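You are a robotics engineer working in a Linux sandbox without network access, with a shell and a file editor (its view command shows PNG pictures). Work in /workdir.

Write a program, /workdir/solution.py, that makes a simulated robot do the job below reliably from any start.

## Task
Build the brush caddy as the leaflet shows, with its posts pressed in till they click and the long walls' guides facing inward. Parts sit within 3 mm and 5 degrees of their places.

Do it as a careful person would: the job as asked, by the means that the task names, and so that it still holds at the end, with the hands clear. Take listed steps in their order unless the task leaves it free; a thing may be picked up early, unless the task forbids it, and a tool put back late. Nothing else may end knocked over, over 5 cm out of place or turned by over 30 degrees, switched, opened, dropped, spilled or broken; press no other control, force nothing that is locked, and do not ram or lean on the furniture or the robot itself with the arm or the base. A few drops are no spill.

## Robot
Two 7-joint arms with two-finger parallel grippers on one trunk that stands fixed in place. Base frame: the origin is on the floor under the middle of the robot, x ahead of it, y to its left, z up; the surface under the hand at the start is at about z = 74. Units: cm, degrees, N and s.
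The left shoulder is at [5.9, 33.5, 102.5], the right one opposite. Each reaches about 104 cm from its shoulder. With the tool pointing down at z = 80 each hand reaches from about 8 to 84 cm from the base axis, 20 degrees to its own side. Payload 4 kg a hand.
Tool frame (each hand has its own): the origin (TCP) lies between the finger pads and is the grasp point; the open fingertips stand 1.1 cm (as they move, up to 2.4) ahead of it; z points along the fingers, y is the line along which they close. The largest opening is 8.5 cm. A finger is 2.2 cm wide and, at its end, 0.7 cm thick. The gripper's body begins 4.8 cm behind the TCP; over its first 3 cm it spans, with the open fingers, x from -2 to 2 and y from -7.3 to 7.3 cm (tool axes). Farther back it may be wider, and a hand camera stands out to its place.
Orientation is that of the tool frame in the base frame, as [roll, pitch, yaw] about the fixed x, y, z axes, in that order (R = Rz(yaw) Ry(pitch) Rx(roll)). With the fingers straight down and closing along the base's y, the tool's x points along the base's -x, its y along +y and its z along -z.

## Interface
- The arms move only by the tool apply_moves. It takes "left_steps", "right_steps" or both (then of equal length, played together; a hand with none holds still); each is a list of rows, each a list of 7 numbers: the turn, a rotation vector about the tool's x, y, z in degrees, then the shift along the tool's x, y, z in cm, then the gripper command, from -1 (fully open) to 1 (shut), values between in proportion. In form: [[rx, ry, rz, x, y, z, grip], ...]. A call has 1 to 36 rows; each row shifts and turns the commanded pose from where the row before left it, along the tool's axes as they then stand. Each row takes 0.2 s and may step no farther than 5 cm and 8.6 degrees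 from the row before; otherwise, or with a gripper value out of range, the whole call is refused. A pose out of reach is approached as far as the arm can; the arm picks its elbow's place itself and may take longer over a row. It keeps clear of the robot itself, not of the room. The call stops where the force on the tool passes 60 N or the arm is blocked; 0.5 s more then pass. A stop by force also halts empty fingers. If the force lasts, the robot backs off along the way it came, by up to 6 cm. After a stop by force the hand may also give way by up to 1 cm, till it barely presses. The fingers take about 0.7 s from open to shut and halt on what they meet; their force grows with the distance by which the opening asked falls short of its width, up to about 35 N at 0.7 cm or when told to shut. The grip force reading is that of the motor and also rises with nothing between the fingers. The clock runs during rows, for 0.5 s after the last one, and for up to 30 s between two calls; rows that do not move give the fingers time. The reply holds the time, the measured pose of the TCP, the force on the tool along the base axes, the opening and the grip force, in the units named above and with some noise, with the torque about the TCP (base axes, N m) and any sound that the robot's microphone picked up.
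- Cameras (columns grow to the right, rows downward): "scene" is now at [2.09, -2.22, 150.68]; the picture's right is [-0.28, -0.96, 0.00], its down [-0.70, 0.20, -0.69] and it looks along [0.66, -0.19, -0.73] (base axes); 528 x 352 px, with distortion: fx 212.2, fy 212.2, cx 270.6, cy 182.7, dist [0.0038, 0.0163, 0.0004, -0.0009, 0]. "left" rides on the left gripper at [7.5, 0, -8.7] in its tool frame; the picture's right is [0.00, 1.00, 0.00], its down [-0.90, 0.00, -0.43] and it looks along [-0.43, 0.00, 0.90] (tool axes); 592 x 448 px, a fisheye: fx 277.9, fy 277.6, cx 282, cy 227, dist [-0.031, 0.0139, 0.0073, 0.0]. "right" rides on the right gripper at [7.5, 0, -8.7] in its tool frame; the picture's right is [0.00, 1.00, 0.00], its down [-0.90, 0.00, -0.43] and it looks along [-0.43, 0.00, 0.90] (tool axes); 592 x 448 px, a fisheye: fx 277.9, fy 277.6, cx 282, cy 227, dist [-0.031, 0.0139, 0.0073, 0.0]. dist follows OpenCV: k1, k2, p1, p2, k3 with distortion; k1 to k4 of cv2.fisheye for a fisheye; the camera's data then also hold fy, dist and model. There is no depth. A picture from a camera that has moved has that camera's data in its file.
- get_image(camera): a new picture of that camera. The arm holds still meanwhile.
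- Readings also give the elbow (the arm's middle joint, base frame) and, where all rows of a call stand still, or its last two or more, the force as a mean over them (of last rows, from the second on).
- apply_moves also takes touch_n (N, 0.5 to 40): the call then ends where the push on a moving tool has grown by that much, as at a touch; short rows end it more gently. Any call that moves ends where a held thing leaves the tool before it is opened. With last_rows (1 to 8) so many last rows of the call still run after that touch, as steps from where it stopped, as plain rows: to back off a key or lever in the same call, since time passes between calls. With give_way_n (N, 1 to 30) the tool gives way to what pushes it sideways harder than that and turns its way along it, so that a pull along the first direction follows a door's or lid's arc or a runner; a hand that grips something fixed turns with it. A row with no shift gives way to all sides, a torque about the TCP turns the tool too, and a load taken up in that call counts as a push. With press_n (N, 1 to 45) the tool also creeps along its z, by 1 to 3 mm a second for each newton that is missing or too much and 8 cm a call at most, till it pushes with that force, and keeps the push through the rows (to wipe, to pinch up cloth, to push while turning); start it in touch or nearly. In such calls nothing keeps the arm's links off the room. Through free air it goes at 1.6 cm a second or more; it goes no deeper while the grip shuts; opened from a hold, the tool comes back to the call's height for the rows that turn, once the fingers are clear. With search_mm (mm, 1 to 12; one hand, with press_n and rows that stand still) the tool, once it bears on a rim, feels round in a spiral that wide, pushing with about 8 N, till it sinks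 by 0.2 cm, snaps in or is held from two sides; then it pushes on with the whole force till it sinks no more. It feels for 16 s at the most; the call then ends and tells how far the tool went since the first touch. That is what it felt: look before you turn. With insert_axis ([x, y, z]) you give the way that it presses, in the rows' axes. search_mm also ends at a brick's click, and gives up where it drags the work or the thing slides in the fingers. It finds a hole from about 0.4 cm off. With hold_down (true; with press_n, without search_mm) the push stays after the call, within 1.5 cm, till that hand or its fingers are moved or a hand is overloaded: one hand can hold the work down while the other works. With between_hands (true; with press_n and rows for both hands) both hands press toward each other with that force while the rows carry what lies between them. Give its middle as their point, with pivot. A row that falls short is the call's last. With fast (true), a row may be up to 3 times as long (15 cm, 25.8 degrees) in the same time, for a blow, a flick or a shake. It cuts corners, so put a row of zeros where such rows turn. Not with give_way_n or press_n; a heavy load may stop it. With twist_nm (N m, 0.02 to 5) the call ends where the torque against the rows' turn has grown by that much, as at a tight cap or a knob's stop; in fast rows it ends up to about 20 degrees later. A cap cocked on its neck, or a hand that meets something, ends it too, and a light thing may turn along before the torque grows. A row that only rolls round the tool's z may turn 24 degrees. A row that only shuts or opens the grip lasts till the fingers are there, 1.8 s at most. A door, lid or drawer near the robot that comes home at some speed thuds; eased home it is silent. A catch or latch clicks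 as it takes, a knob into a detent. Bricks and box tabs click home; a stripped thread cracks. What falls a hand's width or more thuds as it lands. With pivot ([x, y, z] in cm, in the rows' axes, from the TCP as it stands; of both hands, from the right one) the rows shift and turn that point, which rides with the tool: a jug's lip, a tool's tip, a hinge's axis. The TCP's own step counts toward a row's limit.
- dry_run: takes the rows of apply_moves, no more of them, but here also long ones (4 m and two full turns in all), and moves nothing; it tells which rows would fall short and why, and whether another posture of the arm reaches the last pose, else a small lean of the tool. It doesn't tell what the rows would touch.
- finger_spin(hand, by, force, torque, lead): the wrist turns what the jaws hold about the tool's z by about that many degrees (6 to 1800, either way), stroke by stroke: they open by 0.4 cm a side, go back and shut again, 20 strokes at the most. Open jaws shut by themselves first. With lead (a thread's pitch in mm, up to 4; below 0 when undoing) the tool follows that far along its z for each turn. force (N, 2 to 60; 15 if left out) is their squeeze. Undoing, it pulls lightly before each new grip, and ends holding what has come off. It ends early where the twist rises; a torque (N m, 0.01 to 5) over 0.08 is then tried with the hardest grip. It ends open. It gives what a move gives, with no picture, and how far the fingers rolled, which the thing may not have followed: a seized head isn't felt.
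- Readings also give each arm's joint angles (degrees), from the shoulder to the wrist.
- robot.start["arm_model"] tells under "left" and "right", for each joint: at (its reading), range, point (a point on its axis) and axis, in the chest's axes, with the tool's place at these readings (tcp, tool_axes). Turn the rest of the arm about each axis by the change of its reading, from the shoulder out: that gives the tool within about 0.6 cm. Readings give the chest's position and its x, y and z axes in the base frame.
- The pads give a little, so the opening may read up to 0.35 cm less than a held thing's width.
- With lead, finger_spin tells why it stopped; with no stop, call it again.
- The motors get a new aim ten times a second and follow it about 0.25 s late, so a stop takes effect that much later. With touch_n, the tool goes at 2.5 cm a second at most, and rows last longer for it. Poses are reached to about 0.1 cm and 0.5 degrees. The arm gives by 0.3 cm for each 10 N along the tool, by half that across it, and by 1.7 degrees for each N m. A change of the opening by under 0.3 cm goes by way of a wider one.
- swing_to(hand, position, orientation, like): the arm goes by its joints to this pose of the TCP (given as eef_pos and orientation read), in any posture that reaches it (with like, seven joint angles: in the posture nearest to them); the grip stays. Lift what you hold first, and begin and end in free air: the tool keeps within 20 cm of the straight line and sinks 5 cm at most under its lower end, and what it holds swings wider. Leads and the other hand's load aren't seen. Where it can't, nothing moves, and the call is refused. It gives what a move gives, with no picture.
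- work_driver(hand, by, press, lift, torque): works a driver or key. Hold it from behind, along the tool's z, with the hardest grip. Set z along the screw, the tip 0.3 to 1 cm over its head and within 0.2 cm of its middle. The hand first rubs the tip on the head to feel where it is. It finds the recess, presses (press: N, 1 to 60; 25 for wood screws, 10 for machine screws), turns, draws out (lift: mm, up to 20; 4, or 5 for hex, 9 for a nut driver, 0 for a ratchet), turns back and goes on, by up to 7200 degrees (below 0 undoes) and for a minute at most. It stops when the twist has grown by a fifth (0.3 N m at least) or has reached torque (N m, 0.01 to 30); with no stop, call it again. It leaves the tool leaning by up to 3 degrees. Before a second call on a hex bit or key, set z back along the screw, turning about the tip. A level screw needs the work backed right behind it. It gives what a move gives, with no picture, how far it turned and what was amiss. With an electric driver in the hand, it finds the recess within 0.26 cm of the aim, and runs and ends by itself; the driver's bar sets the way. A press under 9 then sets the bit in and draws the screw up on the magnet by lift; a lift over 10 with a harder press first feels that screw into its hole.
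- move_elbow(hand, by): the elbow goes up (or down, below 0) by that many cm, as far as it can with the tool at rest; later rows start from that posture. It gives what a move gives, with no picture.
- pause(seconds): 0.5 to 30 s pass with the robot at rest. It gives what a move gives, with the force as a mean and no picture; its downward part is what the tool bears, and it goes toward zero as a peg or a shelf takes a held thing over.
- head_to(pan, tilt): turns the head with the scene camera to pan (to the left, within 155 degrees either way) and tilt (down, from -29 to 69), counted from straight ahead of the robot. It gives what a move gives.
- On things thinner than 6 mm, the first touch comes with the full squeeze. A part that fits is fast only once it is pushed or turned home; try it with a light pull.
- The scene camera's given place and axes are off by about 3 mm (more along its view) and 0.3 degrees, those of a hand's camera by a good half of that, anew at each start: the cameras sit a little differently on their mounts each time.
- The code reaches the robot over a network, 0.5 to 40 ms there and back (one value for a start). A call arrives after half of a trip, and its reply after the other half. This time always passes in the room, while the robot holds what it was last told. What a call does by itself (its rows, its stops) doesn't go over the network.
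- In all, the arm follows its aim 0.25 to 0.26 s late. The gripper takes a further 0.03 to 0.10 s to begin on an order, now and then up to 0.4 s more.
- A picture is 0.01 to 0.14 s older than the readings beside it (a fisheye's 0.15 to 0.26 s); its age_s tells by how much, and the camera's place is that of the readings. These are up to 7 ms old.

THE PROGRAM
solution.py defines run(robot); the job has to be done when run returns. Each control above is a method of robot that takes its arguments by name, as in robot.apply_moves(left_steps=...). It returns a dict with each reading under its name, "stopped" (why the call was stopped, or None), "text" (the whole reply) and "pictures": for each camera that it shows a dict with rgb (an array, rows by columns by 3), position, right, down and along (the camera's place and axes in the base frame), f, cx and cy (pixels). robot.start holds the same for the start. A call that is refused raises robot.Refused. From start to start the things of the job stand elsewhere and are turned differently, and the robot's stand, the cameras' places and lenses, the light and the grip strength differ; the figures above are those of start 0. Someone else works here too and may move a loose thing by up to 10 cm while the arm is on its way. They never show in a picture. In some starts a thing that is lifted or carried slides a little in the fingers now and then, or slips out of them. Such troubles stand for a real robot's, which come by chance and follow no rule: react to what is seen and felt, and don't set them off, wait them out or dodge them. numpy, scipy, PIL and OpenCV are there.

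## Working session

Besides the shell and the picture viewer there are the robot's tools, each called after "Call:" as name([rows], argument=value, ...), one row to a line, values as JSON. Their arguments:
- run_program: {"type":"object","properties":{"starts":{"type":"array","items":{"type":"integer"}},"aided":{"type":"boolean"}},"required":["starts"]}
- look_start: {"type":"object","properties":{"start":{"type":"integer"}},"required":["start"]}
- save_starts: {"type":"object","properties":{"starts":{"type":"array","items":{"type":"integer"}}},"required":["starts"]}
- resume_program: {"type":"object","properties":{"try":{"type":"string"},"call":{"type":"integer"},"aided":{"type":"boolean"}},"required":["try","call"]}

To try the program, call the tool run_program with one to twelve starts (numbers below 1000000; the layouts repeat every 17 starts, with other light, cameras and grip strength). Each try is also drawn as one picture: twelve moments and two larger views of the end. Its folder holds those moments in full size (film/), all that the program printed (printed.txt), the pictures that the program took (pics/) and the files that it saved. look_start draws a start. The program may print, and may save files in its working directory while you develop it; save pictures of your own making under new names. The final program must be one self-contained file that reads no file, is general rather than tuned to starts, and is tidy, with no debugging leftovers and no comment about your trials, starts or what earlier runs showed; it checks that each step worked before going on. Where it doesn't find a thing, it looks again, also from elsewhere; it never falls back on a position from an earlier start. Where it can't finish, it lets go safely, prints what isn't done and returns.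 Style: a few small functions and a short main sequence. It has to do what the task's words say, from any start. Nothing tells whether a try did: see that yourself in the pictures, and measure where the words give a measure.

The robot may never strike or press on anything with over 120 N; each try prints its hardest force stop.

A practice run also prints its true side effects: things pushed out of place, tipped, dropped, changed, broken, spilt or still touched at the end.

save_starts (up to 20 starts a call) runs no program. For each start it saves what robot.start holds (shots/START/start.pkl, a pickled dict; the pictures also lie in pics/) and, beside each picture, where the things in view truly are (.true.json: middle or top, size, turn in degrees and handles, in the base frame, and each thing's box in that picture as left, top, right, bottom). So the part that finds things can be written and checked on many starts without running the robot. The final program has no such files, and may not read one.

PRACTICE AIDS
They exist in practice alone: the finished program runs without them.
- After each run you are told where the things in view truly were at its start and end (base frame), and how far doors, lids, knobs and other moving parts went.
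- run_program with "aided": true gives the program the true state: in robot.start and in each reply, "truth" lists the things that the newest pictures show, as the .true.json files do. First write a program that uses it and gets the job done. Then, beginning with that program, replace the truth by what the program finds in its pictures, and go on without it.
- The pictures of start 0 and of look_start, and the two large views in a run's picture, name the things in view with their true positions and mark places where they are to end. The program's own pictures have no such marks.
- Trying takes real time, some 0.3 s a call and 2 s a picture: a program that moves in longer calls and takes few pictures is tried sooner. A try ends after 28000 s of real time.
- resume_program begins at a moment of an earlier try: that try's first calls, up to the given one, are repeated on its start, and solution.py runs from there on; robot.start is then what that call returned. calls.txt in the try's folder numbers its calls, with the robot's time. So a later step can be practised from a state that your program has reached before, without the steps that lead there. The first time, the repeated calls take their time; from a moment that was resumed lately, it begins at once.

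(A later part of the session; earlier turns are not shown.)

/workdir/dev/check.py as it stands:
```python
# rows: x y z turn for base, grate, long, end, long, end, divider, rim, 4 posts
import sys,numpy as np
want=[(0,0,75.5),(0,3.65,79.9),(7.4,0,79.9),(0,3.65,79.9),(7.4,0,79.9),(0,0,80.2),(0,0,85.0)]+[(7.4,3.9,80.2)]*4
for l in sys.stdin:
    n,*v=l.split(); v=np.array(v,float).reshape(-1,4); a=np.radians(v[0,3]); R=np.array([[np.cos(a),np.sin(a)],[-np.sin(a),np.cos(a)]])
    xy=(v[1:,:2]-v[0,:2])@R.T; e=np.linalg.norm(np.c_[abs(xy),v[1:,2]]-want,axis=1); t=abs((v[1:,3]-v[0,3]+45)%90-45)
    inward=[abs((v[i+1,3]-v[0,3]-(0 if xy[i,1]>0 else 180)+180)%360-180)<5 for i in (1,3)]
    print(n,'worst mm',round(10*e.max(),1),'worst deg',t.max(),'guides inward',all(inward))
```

Call:
run_program(starts=[72,73,74,75,76,77])

```text
start 72: the program ran to its end; ended at 514 s after 301 calls; force stops 0; side effects: none; picture: runs/044_start72/film.png
truly, at the start (base frame, cm): caddy base middle [55.4, 3.0, 74.8], turned 126.0 degrees; drain grate middle [46.9, -33.2, 76.5], turned -179.0 degrees; long wall panel middle [69.2, 32.0, 78.9], turned -90.0 degrees; end wall panel middle [58.0, 37.8, 78.9], turned -90.0 degrees; long wall panel middle [63.7, 32.0, 78.9], turned -90.0 degrees; end wall panel middle [58.0, 26.2, 78.9], turned -90.0 degrees; dividing panel middle [51.5, 32.0, 78.4], turned -90.0 degrees; top rim middle [58.9, -26.6, 77.0], turned -85.0 degrees; corner post middle [66.3, -16.8, 80.2], turned -85.0 degrees; corner post middle [66.8, -22.8, 80.2], turned -85.0 degrees; corner post middle [67.4, -28.8, 80.2], turned -85.0 degrees; corner post middle [68.0, -34.8, 80.2], turned -85.0 degrees; post block middle [57.2, -26.7, 75.3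], turned -85.0 degrees; panel rack middle [59.0, 32.0, 74.9], turned -90.0 degrees; caddy leaflet middle [89.4, -16.0, 87.3], turned -93.0 degrees
truly, at the end (base frame, cm): caddy base middle [55.6, 3.1, 74.8], turned 127.0 degrees; drain grate middle [55.7, 3.1, 75.5], turned 126.0 degrees; long wall panel middle [58.6, 5.2, 79.9], turned -53.0 degrees; end wall panel middle [51.3, 9.0, 79.9], turned -143.0 degrees; long wall panel middle [52.8, 0.9, 79.9], turned 127.0 degrees; end wall panel middle [60.1, -2.9, 79.9], turned -144.0 degrees; dividing panel middle [55.8, 3.1, 80.2], turned 37.0 degrees; top rim middle [55.7, 3.1, 85.0], turned 126.0 degrees; corner post middle [63.2, -0.5, 80.2], turned -144.0 degrees; corner post middle [56.9, -5.2, 80.2], turned -53.0 degrees; corner post middle [54.4, 11.4, 80.2], turned 36.0 degrees; corner post middle [48.1, 6.7, 80.2], turned -54.0 degrees; panel rack middle [59.0, 32.0, 74.9], turned -90.0 degrees; post block middle [57.2, -26.7, 75.3], turned -85.0 degrees
The caddy is built.

start 73: the program ran to its end; ended at 498 s after 292 calls; force stops 0; side effects: none; picture: runs/044_start73/film.png
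truly, at the start (base frame, cm): caddy base middle [51.9, -1.9, 74.8], turned -70.0 degrees; drain grate middle [49.5, -7.3, 76.5], turned -13.0 degrees; long wall panel middle [63.4, 28.3, 78.9], turned -87.0 degrees; end wall panel middle [51.8, 33.4, 78.9], turned -87.0 degrees; long wall panel middle [57.9, 28.0, 78.9], turned -87.0 degrees; end wall panel middle [52.5, 21.8, 78.9], turned -87.0 degrees; dividing panel middle [45.7, 27.3, 78.4], turned -87.0 degrees; top rim middle [56.5, -30.4, 77.0], turned -69.0 degrees; corner post middle [60.9, -19.0, 80.2], turned -69.0 degrees; corner post middle [63.1, -24.6, 80.2], turned -69.0 degrees; corner post middle [65.3, -30.2, 80.2], turned -69.0 degrees; corner post middle [67.4, -35.8, 80.2], turned -69.0 degrees; panel rack middle [53.2, 27.7, 74.9], turned -87.0 degrees; post block middle [54.9, -31.0, 75.3], turned -69.0 degrees; yellow dishcloth middle [81.1, 11.5, 76.5]
truly, at the end (base frame, cm): caddy base middle [51.9, -2.2, 74.8], turned -70.0 degrees; drain grate middle [51.8, -2.2, 75.5], turned -70.0 degrees; long wall panel middle [55.3, -1.0, 79.9], turned -70.0 degrees; end wall panel middle [49.4, 4.8, 79.9], turned -160.0 degrees; long wall panel middle [48.5, -3.4, 79.9], turned 109.0 degrees; end wall panel middle [54.3, -9.2, 79.9], turned 20.0 degrees; dividing panel middle [52.0, -2.2, 80.2], turned 20.0 degrees; top rim middle [51.8, -2.2, 85.0], turned -70.0 degrees; corner post middle [58.0, -7.8, 80.2], turned -70.0 degrees; corner post middle [50.7, -10.4, 80.2], turned -71.0 degrees; corner post middle [53.1, 6.1, 80.2], turned -70.0 degrees; corner post middle [45.7, 3.5, 80.2], turned -70.0 degrees; panel rack middle [53.2, 27.7, 74.9], turned -87.0 degrees; post block middle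 [54.8, -31.0, 75.3], turned -69.0 degrees
The caddy is built.

start 74: the program ran to its end; ended at 660 s after 361 calls; force stops 0; side effects: none; picture: runs/044_start74/film.png
truly, at the start (base frame, cm): caddy base middle [49.5, -8.7, 74.8], turned 173.0 degrees; drain grate middle [47.8, -5.0, 76.5], turned -159.0 degrees; long wall panel middle [64.2, 22.0, 78.9], turned -90.0 degrees; end wall panel middle [53.0, 27.8, 78.9], turned -90.0 degrees; long wall panel middle [58.7, 22.0, 78.9], turned -90.0 degrees; end wall panel middle [53.0, 16.2, 78.9], turned -90.0 degrees; dividing panel middle [46.5, 22.0, 78.4], turned -90.0 degrees; top rim middle [57.3, -35.3, 77.0], turned -86.0 degrees; corner post middle [64.9, -25.7, 80.2], turned -86.0 degrees; corner post middle [65.3, -31.7, 80.2], turned -86.0 degrees; corner post middle [65.7, -37.7, 80.2], turned -86.0 degrees; corner post middle [66.0, -43.7, 80.2], turned -86.0 degrees; panel rack middle [54.0, 22.0, 74.9], turned -90.0 degrees; post block middle [55.5, -35.4, 75.3], turned -86.0 degrees; caddy leaflet middle [86.6, -30.6, 87.3], turned -88.0 degrees; yellow dishcloth middle [81.1, 6.5, 76.5]
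truly, at the end (base frame, cm): caddy base middle [49.5, -8.6, 74.8], turned 173.0 degrees; drain grate middle [49.4, -8.6, 75.5], turned 174.0 degrees; long wall panel middle [49.9, -5.0, 79.9], turned -7.0 degrees; end wall panel middle [42.1, -7.7, 79.9], turned -97.0 degrees; long wall panel middle [49.0, -12.2, 79.9], turned 173.0 degrees; end wall panel middle [56.7, -9.4, 79.9], turned 83.0 degrees; dividing panel middle [49.4, -8.6, 80.2], turned 83.0 degrees; top rim middle [49.4, -8.7, 85.0], turned -7.0 degrees; corner post middle [57.3, -5.6, 80.2], turned -97.0 degrees; corner post middle [56.3, -13.4, 80.2], turned -97.0 degrees; corner post middle [42.6, -3.9, 80.2], turned -7.0 degrees; corner post middle [41.6, -11.6, 80.2], turned -97.0 degrees; post block middle [55.5, -35.4, 75.3], turned -86.0 degrees; panel rack middle [53.9, 22.0, 74.9], turned -90.0 degrees
Looking again, since the top rim slipped out.
The caddy is built.

start 75: the program ran to its end; ended at 555 s after 313 calls; force stops 0; side effects: none; picture: runs/044_start75/film.png
truly, at the start (base frame, cm): caddy base middle [50.4, -10.6, 74.8], turned -89.0 degrees; drain grate middle [52.7, -21.7, 76.5], turned 59.0 degrees; long wall panel middle [59.2, 17.0, 78.9], turned -90.0 degrees; end wall panel middle [48.0, 22.8, 78.9], turned -90.0 degrees; long wall panel middle [53.7, 17.0, 78.9], turned -90.0 degrees; end wall panel middle [48.0, 11.2, 78.9], turned -90.0 degrees; dividing panel middle [41.5, 17.0, 78.4], turned -90.0 degrees; top rim middle [50.8, -39.6, 77.0], turned -89.0 degrees; corner post middle [58.8, -30.5, 80.2], turned -89.0 degrees; corner post middle [58.9, -36.5, 80.2], turned -89.0 degrees; corner post middle [59.0, -42.5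, 80.2], turned -89.0 degrees; corner post middle [59.1, -48.5, 80.2], turned -89.0 degrees; panel rack middle [49.0, 17.0, 74.9], turned -90.0 degrees; post block middle [49.0, -39.7, 75.3], turned -89.0 degrees; yellow dishcloth middle [76.1, 1.5, 76.5]; caddy leaflet middle [78.1, -40.1, 87.3], turned -92.0 degrees
truly, at the end (base frame, cm): caddy base middle [50.5, -10.7, 74.8], turned -89.0 degrees; drain grate middle [50.5, -10.7, 75.5], turned -89.0 degrees; long wall panel middle [54.1, -10.7, 79.9], turned -89.0 degrees; end wall panel middle [50.3, -3.4, 79.9], turned -179.0 degrees; long wall panel middle [46.8, -10.9, 79.9], turned 91.0 degrees; end wall panel middle [50.8, -18.1, 79.9], turned -178.0 degrees; dividing panel middle [50.4, -10.7, 80.2], turned 2.0 degrees; top rim middle [50.5, -10.8, 85.0], turned -88.0 degrees; corner post middle [54.6, -18.0, 80.2], turned -89.0 degrees; corner post middle [46.8, -18.2, 80.2], turned -89.0 degrees; corner post middle [54.3, -3.2, 80.2], turned -179.0 degrees; corner post middle [46.5, -3.4, 80.2], turned -179.0 degrees; post block middle [49.0, -39.7, 75.3], turned -89.0 degrees; panel rack middle [49.1, 17.0, 74.9], turned -90.0 degrees; caddy leaflet middle [78.1, -40.1, 87.3], turned -92.0 degrees
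The caddy is built.

start 76: the program ran to its end; ended at 635 s after 334 calls; force stops 0; side effects: none; picture: runs/044_start76/film.png
truly, at the start (base frame, cm): caddy base middle [57.4, 3.5, 74.8], turned -169.0 degrees; drain grate middle [70.6, 1.4, 75.8], turned -2.0 degrees; long wall panel middle [74.2, 32.0, 78.9], turned -90.0 degrees; end wall panel middle [63.0, 37.8, 78.9], turned -90.0 degrees; long wall panel middle [68.7, 32.0, 78.9], turned -90.0 degrees; end wall panel middle [63.0, 26.2, 78.9], turned -90.0 degrees; dividing panel middle [56.5, 32.0, 78.4], turned -90.0 degrees; top rim middle [66.2, -21.8, 77.0], turned -104.0 degrees; corner post middle [76.3, -15.1, 80.2], turned -104.0 degrees; corner post middle [74.9, -20.9, 80.2], turned -104.0 degrees; corner post middle [73.4, -26.7, 80.2], turned -104.0 degrees; corner post middle [72.0, -32.5, 80.2], turned -104.0 degrees; panel rack middle [64.0, 32.0, 74.9], turned -90.0 degrees; post block middle [64.5, -21.4, 75.3], turned -104.0 degrees
truly, at the end (base frame, cm): caddy base middle [57.5, 3.6, 74.8], turned -169.0 degrees; drain grate middle [57.5, 3.6, 75.5], turned 10.0 degrees; long wall panel middle [56.7, 7.1, 79.9], turned 11.0 degrees; end wall panel middle [50.2, 2.2, 79.9], turned -79.0 degrees; long wall panel middle [58.1, 0.0, 79.9], turned -169.0 degrees; end wall panel middle [64.8, 4.9, 79.9], turned 101.0 degrees; dividing panel middle [57.4, 3.5, 80.2], turned 101.0 degrees; top rim middle [57.5, 3.6, 85.0], turned 11.0 degrees; corner post middle [65.5, 1.2, 80.2], turned -79.0 degrees; corner post middle [64.0, 8.8, 80.2], turned -169.0 degrees; corner post middle [49.5, 6.0, 80.2], turned -79.0 degrees; corner post middle [50.9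, -1.7, 80.2], turned -80.0 degrees; panel rack middle [64.0, 32.0, 74.9], turned -90.0 degrees; post block middle [64.4, -21.4, 75.3], turned -104.0 degrees
Looking again, since the long wall slipped out.
The caddy is built.

start 77: the program ran to its end; ended at 535 s after 293 calls; force stops 0; side effects: none; picture: runs/044_start77/film.png
truly, at the start (base frame, cm): caddy base middle [66.0, 8.0, 74.8], turned -90.0 degrees; drain grate middle [53.7, 8.3, 74.9], turned 179.0 degrees; long wall panel middle [73.5, 38.4, 78.9], turned -88.0 degrees; end wall panel middle [62.0, 43.7, 78.9], turned -88.0 degrees; long wall panel middle [68.0, 38.2, 78.9], turned -88.0 degrees; end wall panel middle [62.5, 32.1, 78.9], turned -88.0 degrees; dividing panel middle [55.8, 37.7, 78.4], turned -88.0 degrees; top rim middle [66.9, -18.1, 77.0], turned -96.0 degrees; corner post middle [76.1, -10.0, 80.2], turned -96.0 degrees; corner post middle [75.4, -16.0, 80.2], turned -96.0 degrees; corner post middle [74.7, -22.0, 80.2], turned -96.0 degrees; corner post middle [74.1, -27.9, 80.2], turned -96.0 degrees; panel rack middle [63.3, 38.0, 74.9], turned -88.0 degrees; post block middle [65.1, -17.9, 75.3], turned -96.0 degrees
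truly, at the end (base frame, cm): caddy base middle [65.8, 7.9, 74.8], turned -90.0 degrees; drain grate middle [65.8, 7.9, 75.5], turned 90.0 degrees; long wall panel middle [69.4, 7.9, 79.9], turned -90.0 degrees; end wall panel middle [65.7, 15.4, 79.9], turned 0.0 degrees; long wall panel middle [62.2, 7.9, 79.9], turned 90.0 degrees; end wall panel middle [65.8, 0.5, 79.9], turned -180.0 degrees; dividing panel middle [65.9, 7.9, 80.2], turned -180.0 degrees; top rim middle [65.9, 8.0, 85.0], turned -90.0 degrees; corner post middle [69.7, 0.6, 80.2], turned -89.0 degrees; corner post middle [61.9, 0.5, 80.2], turned -89.0 degrees; corner post middle [69.7, 15.4, 80.2], turned -179.0 degrees; corner post middle [61.9, 15.3, 80.2], turned -90.0 degrees; panel rack middle [63.3, 38.0, 74.9], turned -88.0 degrees; post block middle [65.1, -17.9, 75.3], turned -96.0 degrees
The caddy is built.
```

```bash
cd /workdir; for d in runs/044_*; do echo "== $d"; cat $d/printed.txt; done
```

```text
== runs/044_start72
The caddy is built.
== runs/044_start73
The caddy is built.
== runs/044_start74
Looking again, since the top rim slipped out.
The caddy is built.
== runs/044_start75
The caddy is built.
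== runs/044_start76
Looking again, since the long wall slipped out.
The caddy is built.
== runs/044_start77
The caddy is built.
```

```bash
cd /workdir; python3 dev/check.py <<'E'
72 55.6 3.1 74.8 127 55.7 3.1 75.5 126 58.6 5.2 79.9 -53 51.3 9.0 79.9 -143 52.8 0.9 79.9 127 60.1 -2.9 79.9 -144 55.8 3.1 80.2 37 55.7 3.1 85.0 126 63.2 -0.5 80.2 -144 56.9 -5.2 80.2 -53 54.4 11.4 80.2 36 48.1 6.7 80.2 -54
73 51.9 -2.2 74.8 -70 51.8 -2.2 75.5 -70 55.3 -1.0 79.9 -70 49.4 4.8 79.9 -160 48.5 -3.4 79.9 109 54.3 -9.2 79.9 20 52.0 -2.2 80.2 20 51.8 -2.2 85.0 -70 58.0 -7.8 80.2 -70 50.7 -10.4 80.2 -71 53.1 6.1 80.2 -70 45.7 3.5 80.2 -70
74 49.5 -8.6 74.8 173 49.4 -8.6 75.5 174 49.9 -5.0 79.9 -7 42.1 -7.7 79.9 -97 49.0 -12.2 79.9 173 56.7 -9.4 79.9 83 49.4 -8.6 80.2 83 49.4 -8.7 85.0 -7 57.3 -5.6 80.2 -97 56.3 -13.4 80.2 -97 42.6 -3.9 80.2 -7 41.6 -11.6 80.2 -97
75 50.5 -10.7 74.8 -89 50.5 -10.7 75.5 -89 54.1 -10.7 79.9 -89 50.3 -3.4 79.9 -179 46.8 -10.9 79.9 91 50.8 -18.1 79.9 -178 50.4 -10.7 80.2 2 50.5 -10.8 85.0 -88 54.6 -18.0 80.2 -89 46.8 -18.2 80.2 -89 54.3 -3.2 80.2 -179 46.5 -3.4 80.2 -179
76 57.5 3.6 74.8 -169 57.5 3.6 75.5 10 56.7 7.1 79.9 11 50.2 2.2 79.9 -79 58.1 0.0 79.9 -169 64.8 4.9 79.9 101 57.4 3.5 80.2 101 57.5 3.6 85.0 11 65.5 1.2 80.2 -79 64.0 8.8 80.2 -169 49.5 6.0 80.2 -79 50.9 -1.7 80.2 -80
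77 65.8 7.9 74.8 -90 65.8 7.9 75.5 90 69.4 7.9 79.9 -90 65.7 15.4 79.9 0 62.2 7.9 79.9 90 65.8 0.5 79.9 -180 65.9 7.9 80.2 -180 65.9 8.0 85.0 -90 69.7 0.6 80.2 -89 61.9 0.5 80.2 -89 69.7 15.4 80.2 -179 61.9 15.3 80.2 -90
E
cmp solution.py runs/044_start72/solution.py && echo "saved file is the one that ran"; grep -nE "open\(|pickle|truth|_DROPS|dev hooks" solution.py
```

```text
72 worst mm 2.0 worst deg 1.0 guides inward True
73 worst mm 1.4 worst deg 1.0 guides inward True
74 worst mm 1.8 worst deg 1.0 guides inward True
75 worst mm 1.7 worst deg 1.0 guides inward True
76 worst mm 1.4 worst deg 1.0 guides inward True
77 worst mm 1.4 worst deg 1.0 guides inward True
saved file is the one that ran
```

View /workdir/runs/044_start76/film.png

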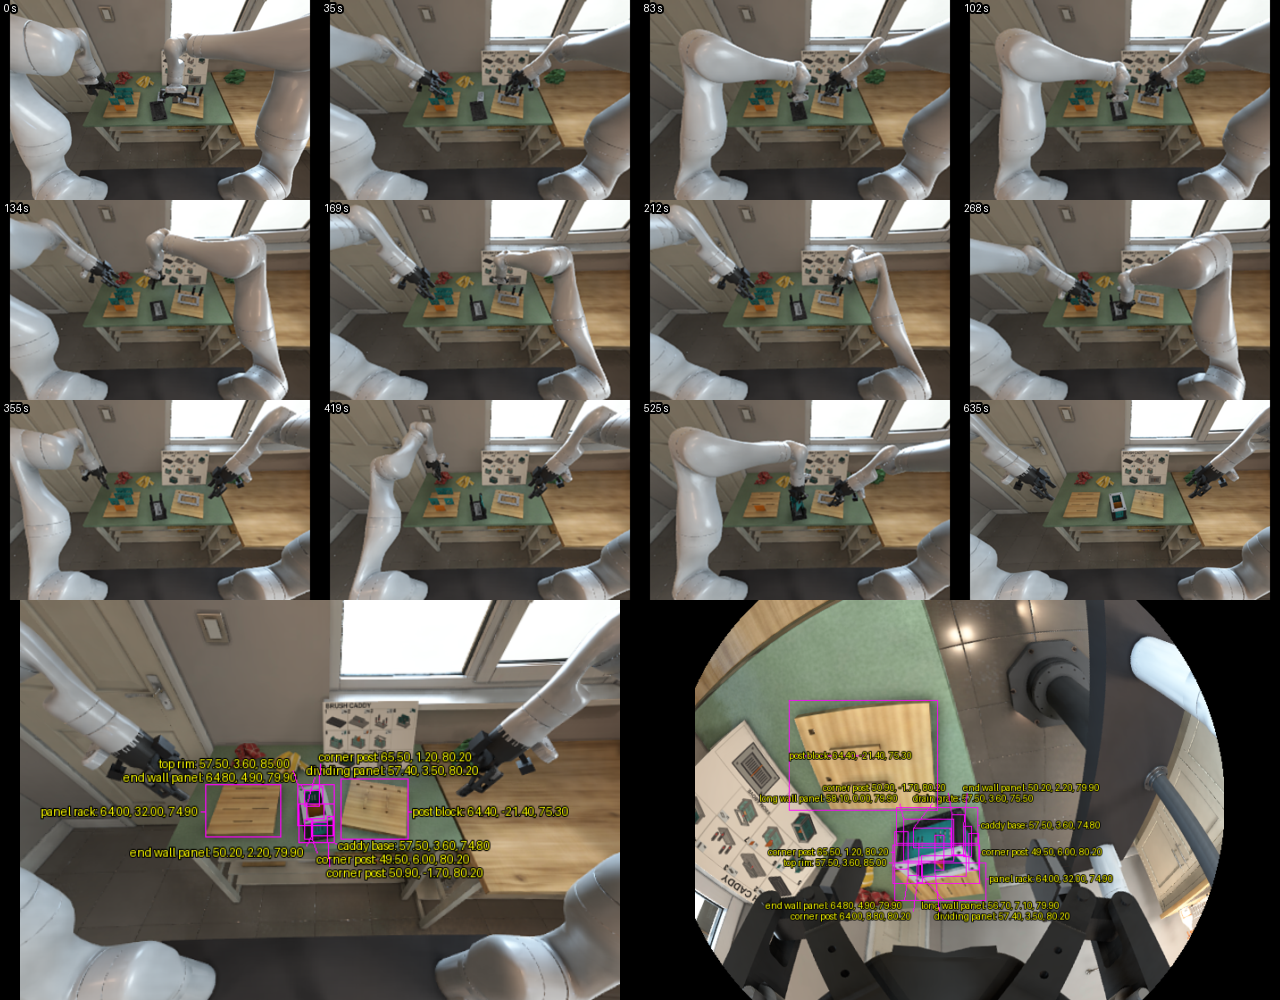

